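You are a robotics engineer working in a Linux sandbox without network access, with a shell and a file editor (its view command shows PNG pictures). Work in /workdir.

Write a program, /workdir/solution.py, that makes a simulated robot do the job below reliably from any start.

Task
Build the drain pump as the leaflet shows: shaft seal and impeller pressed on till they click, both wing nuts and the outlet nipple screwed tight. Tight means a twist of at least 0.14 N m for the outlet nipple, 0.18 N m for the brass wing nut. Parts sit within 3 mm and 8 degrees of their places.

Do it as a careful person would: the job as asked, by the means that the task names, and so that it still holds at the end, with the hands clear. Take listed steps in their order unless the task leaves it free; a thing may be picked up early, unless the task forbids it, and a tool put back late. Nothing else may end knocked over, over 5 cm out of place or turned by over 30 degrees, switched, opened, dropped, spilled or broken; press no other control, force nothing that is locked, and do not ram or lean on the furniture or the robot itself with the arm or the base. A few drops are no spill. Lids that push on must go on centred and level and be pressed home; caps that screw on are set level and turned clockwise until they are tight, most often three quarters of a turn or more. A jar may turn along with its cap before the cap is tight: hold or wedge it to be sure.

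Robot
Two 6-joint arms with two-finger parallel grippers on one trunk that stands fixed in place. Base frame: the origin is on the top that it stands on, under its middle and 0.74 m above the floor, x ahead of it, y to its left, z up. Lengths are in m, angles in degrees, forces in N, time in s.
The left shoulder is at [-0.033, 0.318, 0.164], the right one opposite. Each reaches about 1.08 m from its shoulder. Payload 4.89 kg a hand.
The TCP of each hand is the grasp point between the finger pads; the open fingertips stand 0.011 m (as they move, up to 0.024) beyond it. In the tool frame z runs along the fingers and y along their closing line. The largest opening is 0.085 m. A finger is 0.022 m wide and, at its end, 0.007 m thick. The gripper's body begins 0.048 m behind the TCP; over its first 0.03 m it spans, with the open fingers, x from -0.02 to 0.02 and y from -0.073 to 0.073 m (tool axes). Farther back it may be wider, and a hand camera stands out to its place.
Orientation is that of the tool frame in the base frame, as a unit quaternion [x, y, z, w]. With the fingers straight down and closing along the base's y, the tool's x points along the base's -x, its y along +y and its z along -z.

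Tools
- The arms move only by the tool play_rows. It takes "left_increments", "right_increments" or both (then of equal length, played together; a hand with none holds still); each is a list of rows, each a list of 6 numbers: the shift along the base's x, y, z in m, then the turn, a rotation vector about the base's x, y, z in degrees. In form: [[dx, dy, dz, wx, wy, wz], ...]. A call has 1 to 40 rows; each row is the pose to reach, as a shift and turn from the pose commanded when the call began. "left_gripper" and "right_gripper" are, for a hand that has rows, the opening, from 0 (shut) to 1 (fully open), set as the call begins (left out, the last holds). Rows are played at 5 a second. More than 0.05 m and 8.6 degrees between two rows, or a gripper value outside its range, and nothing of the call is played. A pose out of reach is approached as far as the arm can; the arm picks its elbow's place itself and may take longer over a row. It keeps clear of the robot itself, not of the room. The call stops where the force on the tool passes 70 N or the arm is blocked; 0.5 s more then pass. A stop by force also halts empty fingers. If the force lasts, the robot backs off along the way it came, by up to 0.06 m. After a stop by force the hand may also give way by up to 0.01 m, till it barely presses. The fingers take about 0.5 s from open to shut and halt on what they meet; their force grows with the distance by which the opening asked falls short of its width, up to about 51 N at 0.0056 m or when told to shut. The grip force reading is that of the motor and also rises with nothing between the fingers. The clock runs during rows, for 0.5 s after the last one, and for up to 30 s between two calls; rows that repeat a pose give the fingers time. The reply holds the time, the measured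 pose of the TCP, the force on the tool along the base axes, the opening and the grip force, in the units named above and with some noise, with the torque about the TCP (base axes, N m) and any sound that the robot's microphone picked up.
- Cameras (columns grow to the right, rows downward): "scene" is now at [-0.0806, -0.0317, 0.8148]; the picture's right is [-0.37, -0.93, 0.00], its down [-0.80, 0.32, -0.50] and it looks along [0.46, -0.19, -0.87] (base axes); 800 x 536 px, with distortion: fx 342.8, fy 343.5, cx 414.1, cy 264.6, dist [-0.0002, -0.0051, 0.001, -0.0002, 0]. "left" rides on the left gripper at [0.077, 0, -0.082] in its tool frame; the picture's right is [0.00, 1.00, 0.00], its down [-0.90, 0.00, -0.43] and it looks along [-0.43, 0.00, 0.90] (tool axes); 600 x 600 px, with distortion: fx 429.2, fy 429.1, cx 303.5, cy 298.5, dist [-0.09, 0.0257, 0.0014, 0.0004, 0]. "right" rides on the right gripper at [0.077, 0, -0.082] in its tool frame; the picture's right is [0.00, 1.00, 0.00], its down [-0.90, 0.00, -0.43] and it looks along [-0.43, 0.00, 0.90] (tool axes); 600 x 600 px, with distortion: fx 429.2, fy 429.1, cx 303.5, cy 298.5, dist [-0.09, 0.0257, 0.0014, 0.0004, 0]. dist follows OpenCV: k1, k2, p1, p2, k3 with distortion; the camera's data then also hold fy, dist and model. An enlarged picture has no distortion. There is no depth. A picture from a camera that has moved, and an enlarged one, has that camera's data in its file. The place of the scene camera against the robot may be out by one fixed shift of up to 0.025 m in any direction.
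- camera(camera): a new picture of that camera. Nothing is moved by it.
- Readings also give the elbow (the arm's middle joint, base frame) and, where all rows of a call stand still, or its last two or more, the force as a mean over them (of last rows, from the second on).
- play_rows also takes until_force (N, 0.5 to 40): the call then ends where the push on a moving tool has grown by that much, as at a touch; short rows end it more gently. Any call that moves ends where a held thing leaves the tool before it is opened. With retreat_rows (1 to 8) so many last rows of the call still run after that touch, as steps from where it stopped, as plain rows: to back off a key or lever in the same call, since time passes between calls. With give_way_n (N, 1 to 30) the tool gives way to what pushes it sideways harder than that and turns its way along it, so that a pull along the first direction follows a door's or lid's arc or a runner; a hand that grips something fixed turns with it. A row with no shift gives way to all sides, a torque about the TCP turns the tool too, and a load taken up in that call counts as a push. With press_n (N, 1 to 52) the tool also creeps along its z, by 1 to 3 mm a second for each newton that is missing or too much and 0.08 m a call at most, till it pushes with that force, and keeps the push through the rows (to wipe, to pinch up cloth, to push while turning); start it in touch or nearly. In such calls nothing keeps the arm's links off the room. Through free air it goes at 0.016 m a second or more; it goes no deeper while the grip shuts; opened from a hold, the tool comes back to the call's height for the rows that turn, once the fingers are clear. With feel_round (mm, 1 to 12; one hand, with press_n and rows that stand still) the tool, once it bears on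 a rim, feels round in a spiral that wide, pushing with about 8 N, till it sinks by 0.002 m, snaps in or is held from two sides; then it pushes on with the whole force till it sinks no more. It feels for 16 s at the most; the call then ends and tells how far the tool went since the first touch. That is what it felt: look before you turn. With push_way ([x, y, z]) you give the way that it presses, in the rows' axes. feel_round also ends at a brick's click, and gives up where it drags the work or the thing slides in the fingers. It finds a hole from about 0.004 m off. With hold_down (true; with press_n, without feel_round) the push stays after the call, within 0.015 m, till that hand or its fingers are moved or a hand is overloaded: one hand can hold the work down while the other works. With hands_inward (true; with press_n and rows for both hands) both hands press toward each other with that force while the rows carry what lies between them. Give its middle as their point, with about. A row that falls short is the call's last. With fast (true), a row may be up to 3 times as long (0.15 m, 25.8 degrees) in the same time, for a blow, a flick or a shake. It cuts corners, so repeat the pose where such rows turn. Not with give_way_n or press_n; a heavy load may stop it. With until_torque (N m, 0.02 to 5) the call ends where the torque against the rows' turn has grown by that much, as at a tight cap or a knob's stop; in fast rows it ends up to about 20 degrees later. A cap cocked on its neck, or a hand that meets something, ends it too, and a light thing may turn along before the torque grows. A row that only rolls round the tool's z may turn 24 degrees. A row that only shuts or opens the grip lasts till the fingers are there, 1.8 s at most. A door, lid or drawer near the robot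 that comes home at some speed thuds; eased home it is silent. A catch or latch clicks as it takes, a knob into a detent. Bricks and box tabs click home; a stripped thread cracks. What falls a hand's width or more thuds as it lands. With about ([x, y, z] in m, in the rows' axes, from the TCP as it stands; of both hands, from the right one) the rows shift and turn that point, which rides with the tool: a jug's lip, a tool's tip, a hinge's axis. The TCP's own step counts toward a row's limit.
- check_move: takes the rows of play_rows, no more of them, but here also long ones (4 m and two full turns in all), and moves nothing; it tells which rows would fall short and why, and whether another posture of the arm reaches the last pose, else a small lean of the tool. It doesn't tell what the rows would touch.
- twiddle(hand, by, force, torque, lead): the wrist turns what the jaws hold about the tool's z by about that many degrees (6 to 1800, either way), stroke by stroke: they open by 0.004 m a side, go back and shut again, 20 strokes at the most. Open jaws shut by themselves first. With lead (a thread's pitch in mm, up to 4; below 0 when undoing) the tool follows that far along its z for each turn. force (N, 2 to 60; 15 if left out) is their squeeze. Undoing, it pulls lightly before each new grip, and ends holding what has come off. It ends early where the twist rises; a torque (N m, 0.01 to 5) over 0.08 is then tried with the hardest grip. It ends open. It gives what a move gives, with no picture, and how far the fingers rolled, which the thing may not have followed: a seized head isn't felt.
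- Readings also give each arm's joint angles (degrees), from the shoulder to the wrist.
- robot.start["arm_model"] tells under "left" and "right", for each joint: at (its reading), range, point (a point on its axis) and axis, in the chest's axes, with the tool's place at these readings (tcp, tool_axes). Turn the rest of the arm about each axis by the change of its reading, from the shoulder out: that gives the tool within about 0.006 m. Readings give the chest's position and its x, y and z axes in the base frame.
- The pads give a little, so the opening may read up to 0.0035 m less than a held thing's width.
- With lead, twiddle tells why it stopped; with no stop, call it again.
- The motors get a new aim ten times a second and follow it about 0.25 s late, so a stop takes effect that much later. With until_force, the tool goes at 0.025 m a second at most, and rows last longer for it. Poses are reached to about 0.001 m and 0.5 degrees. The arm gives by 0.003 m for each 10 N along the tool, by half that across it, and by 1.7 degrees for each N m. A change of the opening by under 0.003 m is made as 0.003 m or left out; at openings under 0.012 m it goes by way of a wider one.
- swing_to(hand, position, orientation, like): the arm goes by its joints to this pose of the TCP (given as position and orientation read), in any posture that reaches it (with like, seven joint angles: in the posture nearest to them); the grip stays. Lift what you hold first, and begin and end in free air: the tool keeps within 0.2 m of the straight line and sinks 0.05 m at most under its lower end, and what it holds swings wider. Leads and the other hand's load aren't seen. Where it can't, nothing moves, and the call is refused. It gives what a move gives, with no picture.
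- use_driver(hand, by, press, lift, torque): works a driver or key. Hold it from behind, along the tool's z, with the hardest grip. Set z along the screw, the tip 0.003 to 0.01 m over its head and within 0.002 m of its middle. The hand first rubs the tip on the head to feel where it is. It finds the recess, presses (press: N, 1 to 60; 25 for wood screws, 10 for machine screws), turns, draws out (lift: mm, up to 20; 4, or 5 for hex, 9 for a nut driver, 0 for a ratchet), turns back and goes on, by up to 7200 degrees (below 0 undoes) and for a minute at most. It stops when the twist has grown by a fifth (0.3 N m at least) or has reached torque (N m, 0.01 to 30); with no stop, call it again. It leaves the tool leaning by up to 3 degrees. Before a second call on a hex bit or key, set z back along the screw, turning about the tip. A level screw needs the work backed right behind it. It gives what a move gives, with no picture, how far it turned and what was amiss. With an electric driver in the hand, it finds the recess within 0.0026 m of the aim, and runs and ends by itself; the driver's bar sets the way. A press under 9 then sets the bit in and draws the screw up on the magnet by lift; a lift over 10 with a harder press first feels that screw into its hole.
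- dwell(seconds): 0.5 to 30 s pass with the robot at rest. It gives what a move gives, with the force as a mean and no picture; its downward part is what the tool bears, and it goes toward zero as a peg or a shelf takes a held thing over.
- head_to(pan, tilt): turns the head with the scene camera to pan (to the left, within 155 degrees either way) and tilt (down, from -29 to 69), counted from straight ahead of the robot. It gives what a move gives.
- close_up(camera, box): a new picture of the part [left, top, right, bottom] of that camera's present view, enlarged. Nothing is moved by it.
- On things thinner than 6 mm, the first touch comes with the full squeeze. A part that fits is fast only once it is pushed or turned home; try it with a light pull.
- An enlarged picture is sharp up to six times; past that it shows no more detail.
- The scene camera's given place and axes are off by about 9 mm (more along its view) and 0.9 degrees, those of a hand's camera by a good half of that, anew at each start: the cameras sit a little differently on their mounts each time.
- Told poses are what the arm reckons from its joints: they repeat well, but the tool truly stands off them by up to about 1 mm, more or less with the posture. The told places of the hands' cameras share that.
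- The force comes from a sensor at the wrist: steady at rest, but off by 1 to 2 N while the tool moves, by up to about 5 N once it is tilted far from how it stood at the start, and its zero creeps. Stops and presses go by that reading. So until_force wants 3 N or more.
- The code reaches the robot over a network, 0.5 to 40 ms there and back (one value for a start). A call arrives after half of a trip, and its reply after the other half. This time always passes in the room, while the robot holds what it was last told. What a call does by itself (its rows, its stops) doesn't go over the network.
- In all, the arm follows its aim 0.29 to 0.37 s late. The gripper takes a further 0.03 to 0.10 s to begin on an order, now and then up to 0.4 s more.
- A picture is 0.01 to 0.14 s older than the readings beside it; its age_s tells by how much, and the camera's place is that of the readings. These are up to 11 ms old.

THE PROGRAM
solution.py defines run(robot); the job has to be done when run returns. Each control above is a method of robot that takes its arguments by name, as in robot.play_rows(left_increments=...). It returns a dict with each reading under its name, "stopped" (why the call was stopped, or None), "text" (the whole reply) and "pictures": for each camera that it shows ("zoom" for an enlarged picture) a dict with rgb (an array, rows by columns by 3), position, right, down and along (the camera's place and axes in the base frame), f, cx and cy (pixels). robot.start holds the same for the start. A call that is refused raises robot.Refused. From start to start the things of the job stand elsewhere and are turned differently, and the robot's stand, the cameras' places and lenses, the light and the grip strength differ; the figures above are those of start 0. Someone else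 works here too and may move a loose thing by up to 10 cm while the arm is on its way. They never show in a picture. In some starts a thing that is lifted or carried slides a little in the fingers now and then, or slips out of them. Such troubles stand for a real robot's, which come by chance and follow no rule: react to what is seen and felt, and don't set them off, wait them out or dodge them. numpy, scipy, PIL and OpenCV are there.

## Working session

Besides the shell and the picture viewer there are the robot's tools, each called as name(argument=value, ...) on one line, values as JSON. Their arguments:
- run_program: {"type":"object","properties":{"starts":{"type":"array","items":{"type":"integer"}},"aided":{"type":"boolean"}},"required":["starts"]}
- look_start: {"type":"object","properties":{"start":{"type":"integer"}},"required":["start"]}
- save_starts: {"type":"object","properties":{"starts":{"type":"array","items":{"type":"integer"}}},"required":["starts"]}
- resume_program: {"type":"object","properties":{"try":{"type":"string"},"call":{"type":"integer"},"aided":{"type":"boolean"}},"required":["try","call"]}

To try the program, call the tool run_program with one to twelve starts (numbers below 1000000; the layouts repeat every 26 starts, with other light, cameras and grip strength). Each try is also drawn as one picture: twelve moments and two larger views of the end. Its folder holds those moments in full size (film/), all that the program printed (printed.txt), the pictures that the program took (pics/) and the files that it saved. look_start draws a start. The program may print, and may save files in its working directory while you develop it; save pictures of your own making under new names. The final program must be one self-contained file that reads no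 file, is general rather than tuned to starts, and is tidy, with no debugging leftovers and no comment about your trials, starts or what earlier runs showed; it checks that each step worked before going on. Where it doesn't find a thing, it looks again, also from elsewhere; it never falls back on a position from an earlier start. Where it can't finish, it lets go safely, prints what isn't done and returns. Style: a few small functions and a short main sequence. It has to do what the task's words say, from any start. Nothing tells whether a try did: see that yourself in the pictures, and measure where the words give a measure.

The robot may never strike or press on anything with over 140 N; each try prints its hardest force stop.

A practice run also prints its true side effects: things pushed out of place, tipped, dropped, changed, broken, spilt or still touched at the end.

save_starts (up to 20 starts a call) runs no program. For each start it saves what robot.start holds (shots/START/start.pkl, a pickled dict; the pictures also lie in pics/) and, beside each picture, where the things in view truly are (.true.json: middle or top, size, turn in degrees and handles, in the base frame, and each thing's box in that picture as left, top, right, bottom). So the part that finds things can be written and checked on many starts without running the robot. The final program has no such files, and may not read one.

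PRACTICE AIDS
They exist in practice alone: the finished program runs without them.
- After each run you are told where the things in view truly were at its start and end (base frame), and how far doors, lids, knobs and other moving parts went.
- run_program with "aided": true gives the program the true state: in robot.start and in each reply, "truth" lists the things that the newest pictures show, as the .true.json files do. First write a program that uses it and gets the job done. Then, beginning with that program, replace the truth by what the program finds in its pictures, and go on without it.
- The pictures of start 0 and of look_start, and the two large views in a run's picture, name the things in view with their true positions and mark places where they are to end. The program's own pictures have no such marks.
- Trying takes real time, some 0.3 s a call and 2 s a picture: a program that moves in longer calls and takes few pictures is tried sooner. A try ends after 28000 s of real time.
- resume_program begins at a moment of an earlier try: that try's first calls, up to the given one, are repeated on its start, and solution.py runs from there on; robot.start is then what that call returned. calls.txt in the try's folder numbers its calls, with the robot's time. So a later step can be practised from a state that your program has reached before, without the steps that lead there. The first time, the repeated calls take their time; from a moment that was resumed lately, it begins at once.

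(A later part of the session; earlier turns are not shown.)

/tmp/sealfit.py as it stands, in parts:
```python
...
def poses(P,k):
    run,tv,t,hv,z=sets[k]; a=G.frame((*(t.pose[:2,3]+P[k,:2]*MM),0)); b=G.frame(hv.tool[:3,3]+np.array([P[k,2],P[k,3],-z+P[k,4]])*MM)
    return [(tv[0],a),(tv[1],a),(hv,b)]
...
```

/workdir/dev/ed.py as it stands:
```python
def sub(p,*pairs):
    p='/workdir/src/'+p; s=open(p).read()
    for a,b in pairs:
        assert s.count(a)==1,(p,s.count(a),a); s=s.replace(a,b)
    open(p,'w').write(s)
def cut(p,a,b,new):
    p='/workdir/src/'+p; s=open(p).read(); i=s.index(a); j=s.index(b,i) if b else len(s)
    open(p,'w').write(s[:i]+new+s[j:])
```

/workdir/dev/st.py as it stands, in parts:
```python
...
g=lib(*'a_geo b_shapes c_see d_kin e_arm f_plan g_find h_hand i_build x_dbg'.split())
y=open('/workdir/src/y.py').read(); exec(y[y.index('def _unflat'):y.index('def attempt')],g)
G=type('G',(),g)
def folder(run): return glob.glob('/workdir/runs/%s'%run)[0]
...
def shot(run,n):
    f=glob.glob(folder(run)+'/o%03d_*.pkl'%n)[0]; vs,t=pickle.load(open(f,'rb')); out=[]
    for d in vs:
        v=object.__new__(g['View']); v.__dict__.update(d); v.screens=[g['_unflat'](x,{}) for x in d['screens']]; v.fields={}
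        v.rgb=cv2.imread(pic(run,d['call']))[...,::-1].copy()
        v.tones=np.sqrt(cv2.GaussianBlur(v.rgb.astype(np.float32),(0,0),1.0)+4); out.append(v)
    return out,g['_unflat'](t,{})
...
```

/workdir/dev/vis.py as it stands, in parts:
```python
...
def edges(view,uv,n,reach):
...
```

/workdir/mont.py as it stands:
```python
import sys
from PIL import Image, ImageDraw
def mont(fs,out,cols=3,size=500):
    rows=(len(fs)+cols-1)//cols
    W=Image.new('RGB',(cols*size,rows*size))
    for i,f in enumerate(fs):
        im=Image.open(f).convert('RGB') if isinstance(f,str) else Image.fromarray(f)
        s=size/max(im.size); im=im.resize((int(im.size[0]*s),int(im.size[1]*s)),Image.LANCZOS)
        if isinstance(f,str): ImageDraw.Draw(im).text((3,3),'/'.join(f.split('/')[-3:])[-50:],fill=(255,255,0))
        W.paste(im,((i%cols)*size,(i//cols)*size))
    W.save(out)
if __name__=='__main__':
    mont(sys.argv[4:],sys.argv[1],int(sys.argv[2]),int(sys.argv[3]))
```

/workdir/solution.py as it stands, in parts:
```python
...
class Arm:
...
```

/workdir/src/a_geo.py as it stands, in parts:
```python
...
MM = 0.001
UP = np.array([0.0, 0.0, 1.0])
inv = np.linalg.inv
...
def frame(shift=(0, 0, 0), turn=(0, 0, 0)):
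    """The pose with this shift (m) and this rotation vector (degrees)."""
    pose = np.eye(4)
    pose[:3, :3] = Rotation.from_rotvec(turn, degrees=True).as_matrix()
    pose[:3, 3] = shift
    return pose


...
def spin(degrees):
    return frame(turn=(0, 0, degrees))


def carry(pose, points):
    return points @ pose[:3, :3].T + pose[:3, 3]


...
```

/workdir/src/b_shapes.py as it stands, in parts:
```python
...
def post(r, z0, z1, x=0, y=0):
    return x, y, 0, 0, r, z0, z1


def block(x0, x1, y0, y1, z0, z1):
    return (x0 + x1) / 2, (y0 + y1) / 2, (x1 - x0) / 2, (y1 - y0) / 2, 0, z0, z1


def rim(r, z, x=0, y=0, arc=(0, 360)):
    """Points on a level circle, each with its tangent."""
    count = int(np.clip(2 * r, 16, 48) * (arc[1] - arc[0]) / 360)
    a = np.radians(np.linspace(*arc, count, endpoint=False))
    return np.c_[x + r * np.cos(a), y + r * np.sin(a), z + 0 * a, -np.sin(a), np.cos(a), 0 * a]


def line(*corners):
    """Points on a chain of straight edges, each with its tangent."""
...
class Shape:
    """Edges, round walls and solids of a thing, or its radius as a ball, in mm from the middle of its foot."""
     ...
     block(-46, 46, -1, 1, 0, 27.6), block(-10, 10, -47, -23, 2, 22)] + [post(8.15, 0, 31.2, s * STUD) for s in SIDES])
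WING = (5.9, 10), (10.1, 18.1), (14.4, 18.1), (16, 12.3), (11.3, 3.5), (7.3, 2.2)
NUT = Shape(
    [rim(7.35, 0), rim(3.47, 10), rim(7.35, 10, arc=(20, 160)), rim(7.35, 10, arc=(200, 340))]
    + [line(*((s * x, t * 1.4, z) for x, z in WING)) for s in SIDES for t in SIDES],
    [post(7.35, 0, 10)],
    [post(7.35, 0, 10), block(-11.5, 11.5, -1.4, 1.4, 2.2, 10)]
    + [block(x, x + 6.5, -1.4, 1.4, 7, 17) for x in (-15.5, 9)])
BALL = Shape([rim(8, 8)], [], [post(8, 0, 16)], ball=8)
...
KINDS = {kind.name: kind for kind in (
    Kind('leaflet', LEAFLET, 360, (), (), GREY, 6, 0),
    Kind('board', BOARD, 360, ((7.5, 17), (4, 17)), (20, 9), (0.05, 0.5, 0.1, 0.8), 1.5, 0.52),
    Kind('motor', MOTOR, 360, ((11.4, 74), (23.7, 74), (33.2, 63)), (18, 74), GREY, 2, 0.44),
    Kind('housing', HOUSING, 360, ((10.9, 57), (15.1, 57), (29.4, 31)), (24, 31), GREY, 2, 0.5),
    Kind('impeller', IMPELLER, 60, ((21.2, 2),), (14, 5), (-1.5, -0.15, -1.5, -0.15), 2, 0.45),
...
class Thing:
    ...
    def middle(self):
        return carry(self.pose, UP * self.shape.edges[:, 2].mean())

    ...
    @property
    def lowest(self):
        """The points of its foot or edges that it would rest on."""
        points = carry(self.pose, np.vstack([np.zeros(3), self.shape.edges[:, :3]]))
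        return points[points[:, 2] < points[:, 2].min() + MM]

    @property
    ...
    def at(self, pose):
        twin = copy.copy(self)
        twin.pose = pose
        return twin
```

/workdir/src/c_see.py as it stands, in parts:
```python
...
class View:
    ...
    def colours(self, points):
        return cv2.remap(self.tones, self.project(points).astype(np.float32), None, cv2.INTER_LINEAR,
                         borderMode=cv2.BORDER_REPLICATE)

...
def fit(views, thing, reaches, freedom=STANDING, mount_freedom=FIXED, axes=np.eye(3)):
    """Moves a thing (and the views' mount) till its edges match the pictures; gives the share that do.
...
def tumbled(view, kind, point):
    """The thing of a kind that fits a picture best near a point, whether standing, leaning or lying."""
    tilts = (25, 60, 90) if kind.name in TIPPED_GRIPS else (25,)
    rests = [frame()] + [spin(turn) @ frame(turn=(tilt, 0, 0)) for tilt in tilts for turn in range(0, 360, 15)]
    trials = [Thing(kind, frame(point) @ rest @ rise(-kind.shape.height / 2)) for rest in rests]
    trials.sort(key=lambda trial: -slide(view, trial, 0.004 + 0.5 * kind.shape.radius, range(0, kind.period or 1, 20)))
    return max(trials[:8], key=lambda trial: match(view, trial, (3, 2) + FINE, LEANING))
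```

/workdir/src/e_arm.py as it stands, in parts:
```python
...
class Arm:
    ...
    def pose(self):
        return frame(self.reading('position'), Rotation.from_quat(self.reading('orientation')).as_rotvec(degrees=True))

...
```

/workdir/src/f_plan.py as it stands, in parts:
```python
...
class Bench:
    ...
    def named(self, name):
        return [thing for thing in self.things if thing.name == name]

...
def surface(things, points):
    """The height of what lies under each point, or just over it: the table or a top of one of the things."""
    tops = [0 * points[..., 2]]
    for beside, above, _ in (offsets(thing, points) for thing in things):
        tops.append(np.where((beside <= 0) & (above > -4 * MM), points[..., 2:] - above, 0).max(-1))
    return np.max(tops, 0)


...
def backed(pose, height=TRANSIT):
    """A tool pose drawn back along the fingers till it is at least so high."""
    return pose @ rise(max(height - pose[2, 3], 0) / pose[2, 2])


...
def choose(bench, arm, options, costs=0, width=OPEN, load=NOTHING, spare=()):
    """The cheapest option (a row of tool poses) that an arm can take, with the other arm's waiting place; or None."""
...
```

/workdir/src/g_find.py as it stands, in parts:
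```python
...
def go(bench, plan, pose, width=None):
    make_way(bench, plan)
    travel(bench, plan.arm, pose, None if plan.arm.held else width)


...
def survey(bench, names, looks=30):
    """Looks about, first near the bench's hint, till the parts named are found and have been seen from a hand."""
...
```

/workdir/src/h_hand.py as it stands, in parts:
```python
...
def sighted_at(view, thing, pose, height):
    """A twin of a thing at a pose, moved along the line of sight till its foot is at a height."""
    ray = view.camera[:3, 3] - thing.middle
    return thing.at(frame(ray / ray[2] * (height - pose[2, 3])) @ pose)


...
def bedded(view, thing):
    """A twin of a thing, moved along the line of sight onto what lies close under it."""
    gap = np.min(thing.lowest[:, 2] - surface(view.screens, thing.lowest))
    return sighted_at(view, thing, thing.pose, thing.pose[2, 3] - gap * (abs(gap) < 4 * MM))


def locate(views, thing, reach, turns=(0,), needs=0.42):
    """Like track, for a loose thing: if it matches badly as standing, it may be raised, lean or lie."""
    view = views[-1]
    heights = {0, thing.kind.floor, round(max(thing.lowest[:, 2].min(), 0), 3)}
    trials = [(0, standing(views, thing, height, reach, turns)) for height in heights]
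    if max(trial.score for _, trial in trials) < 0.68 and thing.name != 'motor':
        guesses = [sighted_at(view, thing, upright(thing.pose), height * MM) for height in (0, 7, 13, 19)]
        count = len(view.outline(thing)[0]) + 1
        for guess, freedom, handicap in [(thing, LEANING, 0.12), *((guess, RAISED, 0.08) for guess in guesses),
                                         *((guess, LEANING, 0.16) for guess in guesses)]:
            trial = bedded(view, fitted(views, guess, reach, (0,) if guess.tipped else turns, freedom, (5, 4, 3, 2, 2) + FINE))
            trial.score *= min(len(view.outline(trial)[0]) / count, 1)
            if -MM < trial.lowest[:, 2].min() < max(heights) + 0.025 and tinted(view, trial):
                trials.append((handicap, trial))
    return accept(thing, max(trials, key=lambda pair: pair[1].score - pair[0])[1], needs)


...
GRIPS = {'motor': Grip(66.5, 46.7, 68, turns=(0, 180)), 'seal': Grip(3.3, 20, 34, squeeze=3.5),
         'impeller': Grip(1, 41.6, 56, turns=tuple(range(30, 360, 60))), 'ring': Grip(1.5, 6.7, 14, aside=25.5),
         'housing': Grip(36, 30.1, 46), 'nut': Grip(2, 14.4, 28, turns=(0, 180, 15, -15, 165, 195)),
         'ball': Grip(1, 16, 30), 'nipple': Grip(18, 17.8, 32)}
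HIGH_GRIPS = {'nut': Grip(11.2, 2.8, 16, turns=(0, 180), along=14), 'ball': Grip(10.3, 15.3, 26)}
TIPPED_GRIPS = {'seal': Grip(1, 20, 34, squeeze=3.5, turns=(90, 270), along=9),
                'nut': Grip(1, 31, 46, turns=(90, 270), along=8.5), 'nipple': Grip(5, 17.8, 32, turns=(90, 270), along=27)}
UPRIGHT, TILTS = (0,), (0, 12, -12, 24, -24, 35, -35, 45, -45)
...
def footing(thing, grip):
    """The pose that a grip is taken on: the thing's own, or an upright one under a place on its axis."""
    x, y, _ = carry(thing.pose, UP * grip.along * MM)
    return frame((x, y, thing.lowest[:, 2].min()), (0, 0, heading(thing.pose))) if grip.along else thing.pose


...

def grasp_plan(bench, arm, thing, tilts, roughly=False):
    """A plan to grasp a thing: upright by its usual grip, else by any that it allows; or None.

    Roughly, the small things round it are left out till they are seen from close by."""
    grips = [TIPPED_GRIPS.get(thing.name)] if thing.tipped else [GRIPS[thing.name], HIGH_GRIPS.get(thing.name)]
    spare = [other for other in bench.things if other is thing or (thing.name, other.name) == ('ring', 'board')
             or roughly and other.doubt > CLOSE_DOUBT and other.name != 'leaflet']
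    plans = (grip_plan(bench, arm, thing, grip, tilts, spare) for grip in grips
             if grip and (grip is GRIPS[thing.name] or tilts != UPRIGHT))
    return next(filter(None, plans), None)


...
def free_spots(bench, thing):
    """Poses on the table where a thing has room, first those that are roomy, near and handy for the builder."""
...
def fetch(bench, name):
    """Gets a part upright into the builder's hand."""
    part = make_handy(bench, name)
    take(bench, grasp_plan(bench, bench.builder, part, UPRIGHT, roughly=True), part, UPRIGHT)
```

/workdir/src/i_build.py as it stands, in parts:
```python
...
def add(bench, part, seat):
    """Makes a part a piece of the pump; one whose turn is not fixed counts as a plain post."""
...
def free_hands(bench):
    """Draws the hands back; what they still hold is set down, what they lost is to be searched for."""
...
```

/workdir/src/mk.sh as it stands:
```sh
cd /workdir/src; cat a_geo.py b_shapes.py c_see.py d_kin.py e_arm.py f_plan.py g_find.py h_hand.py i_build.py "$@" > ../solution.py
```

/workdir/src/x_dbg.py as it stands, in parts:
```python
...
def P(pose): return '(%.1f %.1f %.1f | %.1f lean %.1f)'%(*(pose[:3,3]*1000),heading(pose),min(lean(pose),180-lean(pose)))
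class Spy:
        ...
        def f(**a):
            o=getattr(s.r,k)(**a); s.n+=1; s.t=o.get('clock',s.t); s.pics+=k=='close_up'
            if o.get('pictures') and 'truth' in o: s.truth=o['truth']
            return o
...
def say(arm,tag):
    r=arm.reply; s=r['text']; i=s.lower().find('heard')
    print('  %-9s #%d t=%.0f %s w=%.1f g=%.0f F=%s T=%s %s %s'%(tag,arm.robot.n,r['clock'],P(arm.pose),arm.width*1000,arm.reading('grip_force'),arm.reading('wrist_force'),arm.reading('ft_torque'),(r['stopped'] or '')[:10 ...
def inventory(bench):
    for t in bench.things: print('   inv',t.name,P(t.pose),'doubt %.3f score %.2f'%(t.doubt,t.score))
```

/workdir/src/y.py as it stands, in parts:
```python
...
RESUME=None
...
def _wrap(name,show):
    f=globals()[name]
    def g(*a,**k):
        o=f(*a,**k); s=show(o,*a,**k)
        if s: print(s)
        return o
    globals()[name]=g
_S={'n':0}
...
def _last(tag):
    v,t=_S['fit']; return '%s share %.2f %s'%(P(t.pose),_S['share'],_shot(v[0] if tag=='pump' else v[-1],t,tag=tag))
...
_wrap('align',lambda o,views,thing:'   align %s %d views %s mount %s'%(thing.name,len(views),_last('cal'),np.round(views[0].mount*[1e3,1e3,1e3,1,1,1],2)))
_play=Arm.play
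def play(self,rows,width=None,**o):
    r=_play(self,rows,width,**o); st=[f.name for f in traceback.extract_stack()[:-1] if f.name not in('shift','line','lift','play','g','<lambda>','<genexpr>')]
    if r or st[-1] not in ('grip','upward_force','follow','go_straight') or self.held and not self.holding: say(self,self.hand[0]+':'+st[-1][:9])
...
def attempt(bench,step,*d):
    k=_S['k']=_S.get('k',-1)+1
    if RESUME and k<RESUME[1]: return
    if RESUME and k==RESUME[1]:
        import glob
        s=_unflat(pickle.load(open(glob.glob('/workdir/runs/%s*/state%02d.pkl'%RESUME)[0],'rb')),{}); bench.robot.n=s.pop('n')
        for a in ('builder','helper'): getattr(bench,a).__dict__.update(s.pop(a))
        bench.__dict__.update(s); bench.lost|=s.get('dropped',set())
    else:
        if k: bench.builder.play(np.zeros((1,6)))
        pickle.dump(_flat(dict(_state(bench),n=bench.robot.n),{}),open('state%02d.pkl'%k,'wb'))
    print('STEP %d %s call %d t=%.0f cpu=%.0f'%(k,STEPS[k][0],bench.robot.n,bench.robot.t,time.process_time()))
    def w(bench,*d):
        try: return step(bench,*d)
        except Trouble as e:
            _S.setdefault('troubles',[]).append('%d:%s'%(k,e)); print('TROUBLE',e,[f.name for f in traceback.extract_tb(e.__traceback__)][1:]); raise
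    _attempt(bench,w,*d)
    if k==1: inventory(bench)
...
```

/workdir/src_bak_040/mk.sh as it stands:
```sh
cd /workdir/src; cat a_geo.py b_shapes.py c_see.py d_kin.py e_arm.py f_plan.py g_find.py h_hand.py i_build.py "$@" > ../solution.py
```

```bash
cd /workdir && cat > /tmp/t3.py <<'E'
import sys,time,re; sys.path.insert(0,'/workdir/dev')
from st import *
old={}
for n in 'a_geo b_shapes'.split(): exec(open(f'/workdir/src_bak_040/{n}.py').read(),old)
def shape(W,half=1.4,hole=3.47):
    return G.Shape([G.rim(7.35,0),G.rim(hole,10),G.rim(7.35,10,arc=(20,160)),G.rim(7.35,10,arc=(200,340))]+[G.line(*((s*x,t*half,z) for x,z in W)) for s in (-1,1) for t in (-1,1)],[G.post(7.35,0,10)],[G.post(7.35,0,10),G.block(-11.5,11.5,-half,half,2.2,10)]+[G.block(x,x+6.5,-half,half,7,17) for x in (-15.5,9)])
W=list(G.WING)
S={'old':old['NUT'],'full':G.NUT,'5':shape(W[:5]),'4':shape(W[:4]),'3':shape(W[:3]),'5h1.25':shape(W[:5],1.25),'5h1.55':shape(W[:5],1.55),'5b':shape(W[:3]+[(15.7,12.3),(11,3.5)]),'5c':shape([(6,10),(10.2,18.1),(14.2,18.1),(16.2,12.3),(11.6,3.5)])}
D=[]
for s in range(63,75):
    run='040_start%d'%s
    for l in open(folder(run)+'/log.txt'):
        m=re.search(r'(track) nut True.* o(\d+)_',l)
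        if m:
            vs,t=shot(run,int(m[2]))
            if t.pose[2,3]<.01 and vs[-1].f>450: D.append((vs,t))
V=[shot('035_start44',n)[0][-1] for n in (59,60,62)]
for v in V: v.screens=[]
th=G.tumbled(V[1],G.KINDS['nut'],np.array([.290,-.437,.008]))
for k,sh in S.items():
    sc=[]
    for vs,t in D:
        u=t.at(t.pose); u.shape=sh; sc.append(G.fit(vs,u,G.FINE))
    ly=[]
    for v in V:
        u=th.at(th.pose); u.shape=sh; ly.append((G.fit([v],u,G.FINE,G.LEANING),u.lowest[:,2].min()*1000))
    print(k,np.percentile(sc,[0,10,50]),np.round(ly,2).tolist())
E
python3 /tmp/t3.py
```

```text
old [0.63  0.694 0.767] [[0.73, -2.82], [0.72, -2.84], [0.73, -3.08]]
full [0.592 0.671 0.733] [[0.65, -2.91], [0.72, -3.72], [0.72, -3.7]]
5 [0.634 0.686 0.743] [[0.69, -2.92], [0.75, -3.74], [0.77, -3.7]]
4 [0.627 0.695 0.757] [[0.75, -2.89], [0.75, -3.84], [0.75, -3.81]]
3 [0.631 0.694 0.764] [[0.71, -2.96], [0.74, -3.72], [0.77, -3.75]]
5h1.25 [0.567 0.658 0.717] [[0.79, -2.25], [0.73, -3.02], [0.74, -2.86]]
5h1.55 [0.554 0.715 0.785] [[0.71, -3.18], [0.77, -4.1], [0.8, -4.13]]
5b [0.638 0.671 0.733] [[0.74, -2.58], [0.7, -3.21], [0.7, -3.27]]
5c [0.608 0.686 0.733] [[0.66, -2.99], [0.71, -4.06], [0.73, -4.09]]
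```

```bash
cd /workdir && python3 - <<'E'
import sys; sys.path.insert(0,'/workdir/dev')
from ed import *
sub('b_shapes.py',(", (11.3, 3.5), (7.3, 2.2)",", (11.3, 3.5)"),("t * 1.4, z)","t * 1.5, z)"),("-11.5, 11.5, -1.4, 1.4","-11.5, 11.5, -1.5, 1.5"),("x + 6.5, -1.4, 1.4","x + 6.5, -1.5, 1.5"),
('''    def lowest(self):
        """The points of its foot or edges that it would rest on."""
        points = carry(self.pose, np.vstack([np.zeros(3), self.shape.edges[:, :3]]))
        return points[points[:, 2] < points[:, 2].min() + MM]
''','''    def bottom(self):
        """The lowest point of its foot or edges."""
        points = carry(self.pose, np.vstack([np.zeros(3), self.shape.edges[:, :3]]))
        return points[points[:, 2].argmin()]
'''))
sub('h_hand.py',('''    gap = np.min(thing.lowest[:, 2] - surface(view.screens, thing.lowest))
    return sighted_at(view, thing, thing.pose, thing.pose[2, 3] - gap * (abs(gap) < 4 * MM))
''','''    gap = thing.bottom[2] - surface(view.screens, np.r_[thing.middle[:2], thing.bottom[2] + 3 * MM])
    return sighted_at(view, thing, thing.pose, thing.pose[2, 3] - gap * (-7 * MM < gap < 3 * MM))
'''),("round(max(thing.lowest[:, 2].min(), 0), 3)","round(max(thing.bottom[2], 0), 3)"),("-MM < trial.lowest[:, 2].min() <","-MM < trial.bottom[2] <"),
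("(x, y, thing.lowest[:, 2].min())","(x, y, thing.bottom[2])"),
('''def grasp_plan(bench, arm, thing, tilts, roughly=False):''','''def grips(thing):
    """The grips that a thing allows as it stands or lies, the lowest first."""
    if not thing.tipped:
        return [table[thing.name] for table in (GRIPS, HIGH_GRIPS) if thing.name in table]
    grip = TIPPED_GRIPS.get(thing.name)
    axis = grip and (carry(thing.pose, UP * grip.along * MM) - thing.bottom)[2] / MM
    return [grip._replace(tips=tips) for tips in np.arange(grip.tips, max(axis, grip.tips + 1), 3)] if grip else []


def grasp_plan(bench, arm, thing, tilts, roughly=False):'''),
('''    grips = [TIPPED_GRIPS.get(thing.name)] if thing.tipped else [GRIPS[thing.name], HIGH_GRIPS.get(thing.name)]
''',''),
('''for grip in grips
             if grip and (grip is GRIPS[thing.name] or tilts != UPRIGHT))''','''for grip in grips(thing)
             if grip is GRIPS[thing.name] or tilts != UPRIGHT)'''))
s=open('/workdir/src/y.py').read()
s=s.replace("_play=Arm.play\ndef play(self,rows,width=None,**o):\n    r=_play(self,rows,width,**o); st=","""def _tumbled(o,view,kind,point):
    _S['fit']=([view],o); _S['share']=o.score; return '   tumbled %s at %s %s'%(kind.name,np.round(point*1000),_last('tum'))
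_wrap('tumbled',_tumbled)
_wrap('resting_places',lambda o,b,v,kind:'   lumps %s call %d: %s'%(kind.name,v.call,np.round(np.array(o)*1000).astype(int).tolist()[:10]))
_play=Arm.play
def play(self,rows,width=None,**o):
    try: r=_play(self,rows,width,**o)
    except Trouble: say(self,'SLIP'); raise
    st=""")
s=s.replace("bench.lost|=s.get('dropped',set())","bench.lost|=s.get('dropped',set()); _S['base']=bench.robot.n")
open('/workdir/src/y.py','w').write(s)
E
grep -n "base" src/y.py | cut -c1-200; grep -h "STEP [39] " runs/040_start{63,66,70,71,73}/log.txt; for s in 63 66 70 73; do grep -h "inv \(board\|motor\)" runs/040_start$s/log.txt; done
cat > dev/stage.py <<'E'

def _target(bench,where):
    if where[0]=='board': return bench.named('board')[0].pose@frame(np.array(where[1:4])*MM,(0,0,where[4]))
    if where[0]=='pump': return bench.pump.pose@frame(np.array(where[1:4])*MM,(0,0,where[4]))
    return free_spots(bench,bench.builder.held)[where[1]]@frame((0,0,where[3]*MM),(0,0,where[4]))
def _drop(bench,name,where,tilt):
    arm=bench.builder
    if not arm.holding: fetch(bench,name)
    t=_target(bench,where); poses=[t@spin(k)@frame(turn=(tilt*(name=='nut'),tilt*(name!='nut'),0))@inv(arm.hold) for k in ((0,180) if name=='nut' and where[0]!='table' else range(0,360,30))]
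    plan=choose(bench,arm,[[backed(p),p] for p in poses],0,arm.opening,arm.load,[x for x in bench.things if x.name in('board','motor')])
    if not plan: print('NO DROP PLAN'); return False
    go(bench,plan,plan.poses[-1]); print('DROP at',P(arm.held.pose))
    with contextlib.suppress(Trouble): arm.grip(arm.opening)
    return True
def _again(bench,name):
    free_hands(bench); fetch(bench,name)
def _stage(bench):
    dead=set()
    for name,where,tilt in SCENES:
        if name in dead: continue
        print('SCENE',name,where,tilt,'call',bench.robot.n,'t=%.0f'%bench.robot.t)
        if bench.builder.held and bench.builder.held.name!=name: free_hands(bench)
        try:
            if not _drop(bench,name,where,tilt): _S.setdefault('troubles',[]).append(name+' nodrop'); continue
        except Trouble as e: print('TROUBLE staging',e)
        for k in range(4):
            try: _again(bench,name); print('RECOVERED',name,'t=%.0f'%bench.robot.t); _S.setdefault('troubles',[]).append('%s ok%d'%(name,k)); break
            except Trouble as e:
                print('TROUBLE',e,[f.name for f in traceback.extract_tb(e.__traceback__)][1:])
                if 'found no' in str(e): k=3; dead.add(name); bench.loose[name]=len(bench.named(name)); _S.setdefault('troubles',[]).append(name+' UNFOUND'); break
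        else: dead.add(name); _S.setdefault('troubles',[]).append(name+' FAILED')
        if name=='nut' and name in dead: dead.discard(name); bench.things[:]=[t for t in bench.things if t.name!='nut']; dead.add(name)
survey.__defaults__=(8,)
STEPS=STEPS[:RESUME[1]]+(('stage',_stage),)
E
```

```text
18:    v=_look(self,*a); v.call=self.robot.n-_S.get('base',0); _S['view']=v; return v
86:        bench.__dict__.update(s); bench.lost|=s.get('dropped',set()); _S['base']=bench.robot.n
STEP 3 put the seal on call 63 t=127 cpu=26
STEP 9 start the first wing nut call 262 t=392 cpu=40
STEP 3 put the seal on call 25 t=48 cpu=15
STEP 9 start the first wing nut call 179 t=240 cpu=24
STEP 3 put the seal on call 49 t=98 cpu=24
STEP 9 start the first wing nut call 206 t=307 cpu=36
STEP 3 put the seal on call 62 t=125 cpu=24
STEP 9 start the first wing nut call 220 t=335 cpu=35
STEP 3 put the seal on call 60 t=118 cpu=24
STEP 9 start the first wing nut call 234 t=340 cpu=36
   inv board (30.9 147.7 0.0 | -17.3 lean 0.0) doubt 0.012 score 0.74
   inv motor (141.1 -265.8 0.0 | -106.4 lean 0.0) doubt 0.012 score 0.57
   inv board (120.6 -136.2 0.0 | -62.9 lean 0.0) doubt 0.012 score 0.90
   inv motor (380.6 -488.8 0.0 | -21.0 lean 0.0) doubt 0.012 score 0.77
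   inv board (190.2 -156.1 0.0 | -58.3 lean 0.0) doubt 0.012 score 0.88
   inv motor (222.8 -321.9 0.0 | -144.8 lean 0.0) doubt 0.012 score 0.77
   inv board (190.2 -145.4 0.0 | -53.3 lean 0.0) doubt 0.012 score 0.83
   inv motor (245.6 -393.1 0.0 | -81.0 lean 0.0) doubt 0.012 score 0.76
```

```bash
cd /workdir && python3 - <<'E'
import sys; sys.path.insert(0,'/workdir/dev')
from ed import *
sub('y.py',("; _S['base']=bench.robot.n\n","\n        for t in bench.things:\n            if t is not bench.pump: t.kind=KINDS[t.name]; t.shape=t.kind.shape\n"))
E
cat > src/z.py <<'E'
RESUME=('040_start66',9)
SCENES=[('nut',('board',-70,0,45,90),0),('nut',('table',0,0,40,30),44),('nut',('pump',52,35,60,90),0),('nut',('board',-66,8,45,70),20),
 ('nipple',('table',0,0,60,0),44),('nipple',('board',-75,0,45,0),0),('ball',('board',-70,0,30,0),0)]
E
cat dev/stage.py >> src/z.py; sh src/mk.sh x_dbg.py y.py z.py; python3 -c "import ast;ast.parse(open('solution.py').read())"; sed -n 177,181p runs/040_start66/calls.txt
```

```text
177 237.5 s play_rows
178 239.4 s play_rows
179 240.3 s play_rows
180 241.4 s play_rows
181 244.1 s play_rows
```

resume_program(try="040_start66", call=179)

```text
start 66: the program ran to its end; ended at 564 s after 220 calls; force stops 0; side effects: none; picture: runs/041_start66/film.png
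truly, at the start (base frame, m): drain pump motor middle [0.379, -0.487, 0.056], turned -21.0 degrees; sealing ring middle [0.087, -0.075, 0.022], turned -63.0 degrees; pump housing middle [0.706, -0.511, 0.029], turned 172.0 degrees; shaft seal middle [0.23, -0.141, 0.006], turned 83.0 degrees; impeller middle [0.278, -0.351, 0.007], turned 1.0 degrees; brass wing nut middle [0.336, -0.316, 0.009], turned 177.0 degrees; brass wing nut middle [0.433, -0.71, 0.009], turned 122.0 degrees; outlet nipple middle [0.544, -0.532, 0.02], turned 144.0 degrees; leaflet middle [0.491, -0.151, 0.133], turned -44.0 degrees
truly, at the end (base frame, m): check ball middle [0.17, -0.025, 0.008], turned 149.0 degrees; brass wing nut middle [0.34, -0.275, 0.007], turned -142.0 degrees; outlet nipple middle [0.2, -0.03, 0.02], turned 137.0 degrees; small parts board middle [0.098, -0.101, 0.01], turned -61.0 degrees; leaflet middle [0.491, -0.151, 0.133], turned -44.0 degrees
END t=564 pics=74 cpu=55 ['nut nodrop', 'nut ok0', 'nut FAILED', 'nipple ok0', 'nipple ok0', 'ball FAILED']
```

```bash
cd /workdir && grep -v "seen\|:release\|:free_hand" runs/041_start66/log.txt | cut -c1-190
```

```text
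STEP 9 stage call 179 t=0 cpu=0
SCENE nut ('board', -70, 0, 45, 90) 0 call 179 t=0
   track nut True (335.4 -316.0 0.0 | -3.0 lean 0.0) share 0.77 o001_nut
   track nut True (335.4 -316.0 0.0 | -3.1 lean 0.0) share 0.78 o002_nut
  r:reach_rou #186 t=248 (334.9 -316.2 29.1 | 177.0 lean 0.3) w=28.1 g=0 F=[ 0.4 -0.2 -0.5] T=[0.02 0.06 0.02]  
  r:reach_rou #187 t=249 (334.9 -316.5 26.1 | 177.0 lean 0.3) w=28.1 g=0 F=[ 0.4  0.3 -0.5] T=[-0.04  0.05  0.02]  
  r:take    #189 t=252 (335.4 -315.9 51.2 | 177.0 lean 0.3) w=14.8 g=45 F=[ 0.2 -0.2 -0.3] T=[ 0.02  0.04 -0.02]  
   holds nut True (335.6 -315.8 25.8 | -3.6 lean 0.0) share 0.92 o003_held hold (-0.2 -0.1 25.4 | -179.4 lean 0.3)
NO DROP PLAN
SCENE nut ('table', 0, 0, 40, 30) 44 call 190 t=252
DROP at (349.8 -300.4 40.2 | 25.8 lean 44.1)
  SLIP      #192 t=256 (357.4 -316.5 58.4 | -153.2 lean 43.9) w=27.5 g=0 F=[0.9 1.  0.3] T=[-0.14  0.1   0.12]  
   lumps nut call 199: [[343, -274, 8], [141, -154, 17], [129, -71, 17]]
   tumbled nut at [ 343. -274.    8.] (344.1 -278.7 1.1 | -142.4 lean 89.4) share 0.72 o004_tum
   track nut True (345.0 -282.1 7.3 | -142.6 lean 89.6) share 0.71 o005_nut
   track nut True (433.2 -709.1 0.0 | 122.5 lean 0.0) share 0.85 o006_nut
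   track nut True (433.1 -709.2 0.0 | 122.1 lean 0.0) share 0.67 o007_nut
  r:reach_rou #207 t=286 (433.4 -708.9 29.1 | 122.4 lean 0.3) w=27.5 g=0 F=[-0.1  0.2  0. ] T=[-0.03 -0.02  0.02]  
  r:reach_rou #208 t=287 (433.5 -708.8 26.0 | 122.4 lean 0.3) w=27.5 g=0 F=[0.1 0.2 0.1] T=[-0.03  0.01  0.01]  
  r:take    #210 t=290 (433.3 -708.7 51.0 | 122.4 lean 0.3) w=14.8 g=45 F=[ 0.3  0.2 -0.5] T=[-0.03  0.05 -0.02]  
   holds nut True (433.5 -708.8 25.4 | 121.9 lean 0.0) share 0.90 o008_held hold (0.2 0.1 25.6 | 0.5 lean 0.3)
RECOVERED nut t=290
SCENE nut ('pump', 52, 35, 60, 90) 0 call 211 t=290
DROP at (439.4 -473.1 60.1 | 68.6 lean 0.4)
  SLIP      #213 t=295 (439.1 -472.8 85.6 | 69.1 lean 0.0) w=27.5 g=0 F=[ 0.3  0.  -0.3] T=[-0.02  0.03  0.02]  
   lumps nut call 220: [[436, -478, 13]]
   tumbled nut at [ 436. -478.   13.] (440.2 -471.8 9.6 | 67.9 lean 8.0) share 0.74 o009_tum
   track nut True (439.1 -473.0 9.0 | 69.2 lean 0.0) share 0.79 o010_nut
   track nut True (438.4 -473.6 6.0 | 69.0 lean 0.0) share 0.78 o011_nut
TROUBLE neither hand can move the nut ['_again', 'fetch', 'make_handy', 'relocate']
   lumps nut call 228: [[436, -477, 13]]
   tumbled nut at [ 436. -477.   13.] (429.9 -481.3 -6.5 | -114.2 lean 25.1) share 0.71 o012_tum
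   track nut True (437.8 -473.9 6.0 | -110.8 lean 0.0) share 0.80 o013_nut
   track nut True (438.5 -473.5 6.0 | -110.9 lean 0.0) share 0.74 o014_nut
TROUBLE neither hand can move the nut ['_again', 'fetch', 'make_handy', 'relocate']
   lumps nut call 236: [[436, -478, 13]]
   tumbled nut at [ 436. -478.   13.] (429.6 -481.9 -8.1 | -114.4 lean 25.2) share 0.73 o015_tum
   track nut True (438.1 -473.9 6.0 | -111.5 lean 0.0) share 0.80 o016_nut
   track nut True (438.4 -473.5 6.0 | -110.8 lean 0.0) share 0.70 o017_nut
TROUBLE neither hand can move the nut ['_again', 'fetch', 'make_handy', 'relocate']
   lumps nut call 244: [[436, -479, 13]]
   tumbled nut at [ 436. -479.   13.] (439.3 -472.7 6.4 | 67.9 lean 14.6) share 0.63 o018_tum
   track nut True (437.3 -474.4 5.0 | 69.1 lean 0.0) share 0.80 o019_nut
   track nut True (437.9 -473.9 5.0 | 69.4 lean 0.0) share 0.75 o020_nut
TROUBLE neither hand can move the nut ['_again', 'fetch', 'make_handy', 'relocate']
SCENE nipple ('table', 0, 0, 60, 0) 44 call 247 t=348
   track nipple True (543.5 -531.8 0.0 | -0.0 lean 0.0) share 0.76 o021_nipple
   track nipple True (543.4 -531.8 0.0 | -0.0 lean 0.0) share 0.73 o022_nipple
  r:reach_rou #254 t=356 (543.1 -532.0 45.4 | 0.1 lean 0.3) w=32.4 g=0 F=[ 0.2 -0.3  0.2] T=[0.04 0.03 0.03]  
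  r:reach_rou #255 t=357 (543.1 -532.0 42.6 | 0.1 lean 0.3) w=32.4 g=0 F=[0.1 0.  0.2] T=[-0.04  0.01  0.02]  
  r:take    #257 t=360 (543.1 -531.9 67.5 | 0.1 lean 0.3) w=18.0 g=45 F=[ 0.  -0.3 -0.4] T=[ 0.03  0.   -0.02]  
   holds nipple True (543.4 -531.9 25.3 | 0.1 lean 0.0) share 0.94 o023_held hold (-0.3 -0.0 42.2 | -0.0 lean 0.3)
DROP at (560.8 -540.1 60.1 | 30.2 lean 43.9)
  SLIP      #261 t=366 (585.8 -525.5 90.7 | 30.2 lean 43.8) w=32.4 g=0 F=[-0.1  0.7  0.3] T=[-0.06 -0.04  0.04]  
   lumps nut call 268: [[437, -473, 13], [343, -275, 8]]
   tumbled nut at [ 437. -473.   13.] (434.7 -471.6 3.1 | 67.9 lean 0.9) share 0.85 o024_tum
   track nut True (437.0 -472.6 6.0 | 68.1 lean 0.0) share 0.79 o025_nut
   track nut True (437.9 -472.4 6.0 | 67.2 lean 0.0) share 0.84 o026_nut
   track nipple True (550.8 -547.0 0.0 | -0.0 lean 0.0) share 0.70 o027_nipple
   track nipple True (550.8 -546.9 0.0 | 0.0 lean 0.0) share 0.69 o028_nipple
  r:reach_rou #275 t=387 (551.1 -547.1 44.8 | -14.9 lean 0.5) w=32.0 g=0 F=[ 0.4 -0.1  0.3] T=[0.01 0.05 0.01]  
  r:reach_rou #276 t=388 (550.9 -547.3 42.0 | -14.9 lean 0.5) w=32.0 g=0 F=[ 0.4 -0.2  0.2] T=[0.01 0.06 0.02]  
  r:take    #278 t=391 (551.0 -546.9 67.3 | -14.9 lean 0.5) w=18.0 g=45 F=[ 0.1  0.2 -0.5] T=[-0.04  0.02 -0.01]  
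   holds nipple True (550.8 -546.9 25.8 | 0.1 lean 0.0) share 0.93 o029_held hold (0.2 0.0 41.5 | -15.0 lean 0.5)
RECOVERED nipple t=391
SCENE nipple ('board', -75, 0, 45, 0) 0 call 279 t=391
DROP at (84.5 -70.5 45.0 | -63.2 lean 0.3)
  SLIP      #283 t=404 (84.7 -70.9 86.3 | -78.2 lean 0.8) w=32.4 g=0 F=[ 0.4  0.1 -0.4] T=[-0.01  0.07 -0.01]  
   lumps nipple call 290: [[77, -17, 16], [141, -49, 16], [38, -67, 25], [84, -66, 36], [51, 25, 16], [161, -149, 25], [101, -179, 25], [49, 100, 16], [-52, -202, 16], [279, -81, 16]]
   tumbled nipple at [ 77. -17.  16.] (90.5 -46.3 9.4 | -152.6 lean 61.8) share 0.31 o030_tum
   tumbled nipple at [141. -49.  16.] (128.8 -72.1 15.6 | 116.7 lean 78.5) share 0.31 o031_tum
   tumbled nipple at [ 38. -67.  25.] (29.5 -82.6 16.0 | 112.0 lean 88.9) share 0.30 o032_tum
   tumbled nipple at [ 84. -66.  36.] (84.8 -69.7 17.8 | 0.0 lean 0.2) share 0.71 o033_tum
   track nipple True (84.8 -69.9 18.0 | 0.0 lean 0.0) share 0.73 o034_nipple
   lumps nut call 295: [[66, -106, 17], [118, -73, 27], [158, -146, 17], [117, -144, 25], [103, -175, 17]]
   tumbled nut at [  66. -106.   17.] (79.1 -96.2 15.0 | -152.1 lean 21.5) share 0.62 o035_tum
   track nut True (82.8 -98.0 23.7 | -153.4 lean 21.7) share 0.65 o036_nut
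   track nut True (80.3 -98.0 23.7 | -146.6 lean 21.7) share 0.52 o037_nut
   track nipple True (84.8 -70.5 18.0 | 0.0 lean 0.0) share 0.65 o038_nipple
   track nipple True (85.1 -71.0 19.4 | 0.0 lean 0.0) share 0.71 o039_nipple
  r:reach_rou #303 t=430 (85.5 -70.3 64.2 | -75.0 lean 0.1) w=32.0 g=0 F=[ 0.2 -0.5  0.2] T=[0.06 0.03 0.01]  
  r:reach_rou #304 t=431 (85.7 -70.3 61.2 | -75.0 lean 0.1) w=32.0 g=0 F=[ 0.3 -0.6  0.1] T=[0.08 0.04 0.01]  
  r:take    #306 t=434 (85.5 -70.5 86.4 | -75.0 lean 0.1) w=18.0 g=45 F=[ 0.5 -0.1 -0.5] T=[ 0.01  0.08 -0.01]  
   holds nipple True (85.6 -70.8 44.4 | -0.0 lean 0.0) share 0.90 o040_held hold (-0.1 0.3 42.0 | -75.0 lean 0.1)
RECOVERED nipple t=434
SCENE ball ('board', -70, 0, 30, 0) 0 call 307 t=434
   holds nipple True (200.3 -29.8 27.5 | 29.9 lean 0.0) share 0.90 o041_held hold (0.0 0.3 41.9 | -75.0 lean 0.1)
  r:set_down #312 t=441 (199.3 -30.2 53.9 | -45.1 lean 0.1) w=18.0 g=45 F=[ 0.3 -0.4  0.1] T=[0.05 0.05 0.01]  
  r:lower   #313 t=443 (199.5 -29.9 42.5 | -45.1 lean 0.1) w=18.0 g=45 F=[ 0.3 -0.4  0.8] T=[0.07 0.04 0.02] stopped in row 7 (right hand): the force on the tool changed by as much as was as
   track ball True (130.3 -273.9 0.0 | -0.0 lean 0.0) share 1.00 o042_ball
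   track ball True (130.4 -273.8 0.0 | -0.4 lean 0.0) share 0.94 o043_ball
  r:reach_rou #324 t=460 (132.0 -266.6 29.9 | -105.6 lean 24.1) w=29.2 g=0 F=[0.2 0.2 0.2] T=[-0.02  0.02 -0.01]  
  r:reach_rou #325 t=461 (131.4 -268.3 26.9 | -105.6 lean 24.1) w=29.2 g=0 F=[-0.4  0.3  0.2] T=[-0.02 -0.06  0.03]  
  r:take    #327 t=464 (134.0 -258.6 50.5 | -105.6 lean 24.1) w=16.0 g=44 F=[-0.1  0.  -0.1] T=[-0.02 -0.04 -0.02]  
   holds ball True (132.3 -263.7 23.5 | -0.8 lean 0.0) share 1.00 o044_held hold (1.6 5.2 27.0 | -104.8 lean 24.1)
   holds ball True (230.1 -179.7 26.8 | 59.3 lean 0.0) share 1.00 o045_held hold (1.5 5.3 26.5 | -104.9 lean 24.3)
  r:set_down #332 t=469 (226.2 -176.3 38.9 | -45.6 lean 24.3) w=16.0 g=45 F=[-0.2  0.6 -0.6] T=[-0.09 -0.06 -0.01]  
  r:lower   #333 t=471 (226.4 -176.3 27.5 | -45.6 lean 24.3) w=16.0 g=45 F=[-0.4  0.7  0.6] T=[-0.08 -0.11  0.01] stopped in row 7 (right hand): the force on the tool changed by as much as w
   track ball True (230.3 -180.3 0.0 | 59.3 lean 0.0) share 1.00 o046_ball
   track ball True (230.2 -180.3 0.0 | 59.6 lean 0.0) share 0.87 o047_ball
  r:reach_rou #342 t=483 (230.5 -180.7 28.1 | -15.4 lean 0.4) w=30.1 g=0 F=[ 0.2  0.1 -0.4] T=[-0.02  0.02  0.02]  
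  r:reach_rou #343 t=484 (230.3 -180.5 25.0 | -15.4 lean 0.4) w=30.1 g=0 F=[-0.1  0.   0.1] T=[-0.02 -0.01  0.01]  
  r:take    #345 t=487 (230.2 -180.7 49.5 | -15.4 lean 0.4) w=15.7 g=45 F=[-0.1  0.2 -0.2] T=[-0.04 -0.01 -0.01]  
   holds ball True (230.5 -180.8 25.5 | 59.6 lean 0.0) share 0.83 o048_held hold (-0.0 0.3 24.0 | -75.0 lean 0.4)
DROP at (87.0 -75.5 29.9 | -3.4 lean 0.3)
  SLIP      #349 t=493 (86.9 -75.3 53.9 | -78.4 lean 0.1) w=30.1 g=0 F=[ 0.2 -0.3  0.1] T=[0.04 0.03 0.01]  
   lumps ball call 356: [[84, -73, 17], [339, -275, 7]]
   tumbled ball at [ 84. -73.  17.] (86.1 -74.5 8.7 | 0.0 lean 0.0) share 0.96 o049_tum
   track ball True (86.1 -74.7 9.0 | 0.0 lean 0.0) share 0.88 o050_ball
   track ball True (86.4 -75.0 9.0 | -0.0 lean 0.0) share 1.00 o051_ball
   track ball True (86.3 -74.9 9.0 | 1.3 lean 0.0) share 1.00 o052_ball
  r:reach_rou #363 t=514 (85.9 -74.7 45.7 | -88.9 lean 0.3) w=25.6 g=0 F=[ 0.  -0.1  0.1] T=[0.   0.   0.01]  
  r:reach_rou #364 t=515 (86.0 -74.8 42.6 | -88.9 lean 0.1) w=25.6 g=0 F=[ 0.3 -0.3  0.3] T=[0.03 0.05 0.02]  
TROUBLE the fingers missed the ball ['_again', 'fetch', 'make_handy', 'relocate', 'take']
   track ball True (98.9 -65.7 9.0 | 1.3 lean 0.0) share 1.00 o053_ball
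   track ball True (99.0 -65.7 9.0 | 0.5 lean 0.0) share 0.79 o054_ball
  r:reach_rou #374 t=528 (100.1 -65.5 46.7 | -74.5 lean 0.4) w=25.9 g=0 F=[ 0.1 -0.3 -0.2] T=[0.03 0.02 0.02]  
  r:reach_rou #375 t=530 (99.4 -65.1 43.6 | -74.5 lean 0.4) w=25.9 g=0 F=[ 0.3  0.  -0.1] T=[-0.01  0.03  0.01]  
TROUBLE the fingers missed the ball ['_again', 'fetch', 'make_handy', 'relocate', 'take']
   track ball True (111.9 -60.7 9.0 | 0.5 lean 0.0) share 0.88 o055_ball
   track ball True (111.8 -60.7 9.0 | 0.9 lean 0.0) share 0.84 o056_ball
  r:reach_rou #385 t=543 (111.6 -60.8 47.0 | -74.5 lean 0.1) w=25.9 g=0 F=[ 0.3 -0.5  0. ] T=[0.05 0.05 0.01]  
  r:reach_rou #386 t=544 (111.7 -60.7 44.1 | -74.5 lean 0.1) w=25.9 g=0 F=[ 0.2 -0.2 -0.1] T=[0.03 0.03 0.  ]  
TROUBLE the fingers missed the ball ['_again', 'fetch', 'make_handy', 'relocate', 'take']
   track ball False (111.3 -60.6 9.0 | 0.9 lean 0.0) share 0.22 o057_ball
  r:withdraw #398 t=563 (111.9 -60.9 300.1 | -74.0 lean 0.2) w=25.9 g=0 F=[ 0.2 -0.2 -0.6] T=[ 0.02  0.03 -0.01]  
  l:withdraw #399 t=564 (361.6 286.3 420.4 | -180.0 lean 0.2) w=85.1 g=0 F=[-0.2  0.  -0.6] T=[-0.01 -0.03 -0.01]  
```

```bash
cd /workdir
cat > /tmp/t4.py <<'E'
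import sys,time,re; sys.path.insert(0,'/workdir/dev')
from st import *
def tints(v,t):
    r,h=t.kind.skin
    spots=np.array([G.rim(8,0)[:,:3]*p*r/8+h*G.UP for p in (.8,1,1.2)])*.001
    return (-2*np.diff(np.log(v.colours(G.carry(t.pose,spots))))).reshape(-1,2)
T={'wide':[],'close':[]}; Wd=[]
for run in ['040_start%d'%s for s in range(63,75)]+['036_start%d'%s for s in range(51,63)]:
    n=0
    for l in open(folder(run)+'/log.txt'):
        m=re.search(r'track (nut|board) True.* o(\d+)_',l)
        if not m: continue
        try: vs,t=shot(run,int(m[2]))
        except Exception: continue
        if t.pose[2,3]>.02: continue
        v=vs[-1]
        if m[1]=='board': x=tints(v,t); Wd.append(np.percentile(x[:,1],[25,75]))
        else: T['wide' if v.f<450 else 'close'].append(np.percentile(tints(v,t)[:,1],75))
for k in T: print(k,len(T[k]),np.percentile(T[k],[0,5,25,50,100]))
print('wood',len(Wd),np.percentile(np.array(Wd)[:,1],[0,50,90,100]))
for n in (35,36,37): 
    vs,t=shot('041_start66',n); print(n,np.percentile(tints(vs[-1],t)[:,1],[50,75]))
for n in (4,5,10,11): 
    vs,t=shot('041_start66',n); print(n,np.percentile(tints(vs[-1],t)[:,1],[50,75]))
E
python3 /tmp/t4.py; python3 mont.py v/a.jpg 4 380 runs/041_start66/o0{04,05,09,11,33,35,36,51}_*.jpg
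```

```text
wide 23 [0.235 0.268 0.466 0.618 0.938]
close 137 [0.158 0.498 0.664 0.708 1.049]
wood 23 [0.257 0.337 0.386 0.44 ]
35 [0.324 0.341]
36 [0.315 0.342]
37 [0.322 0.336]
4 [0.738 0.754]
5 [0.74  0.754]
10 [0.599 0.677]
11 [0.684 0.695]
```

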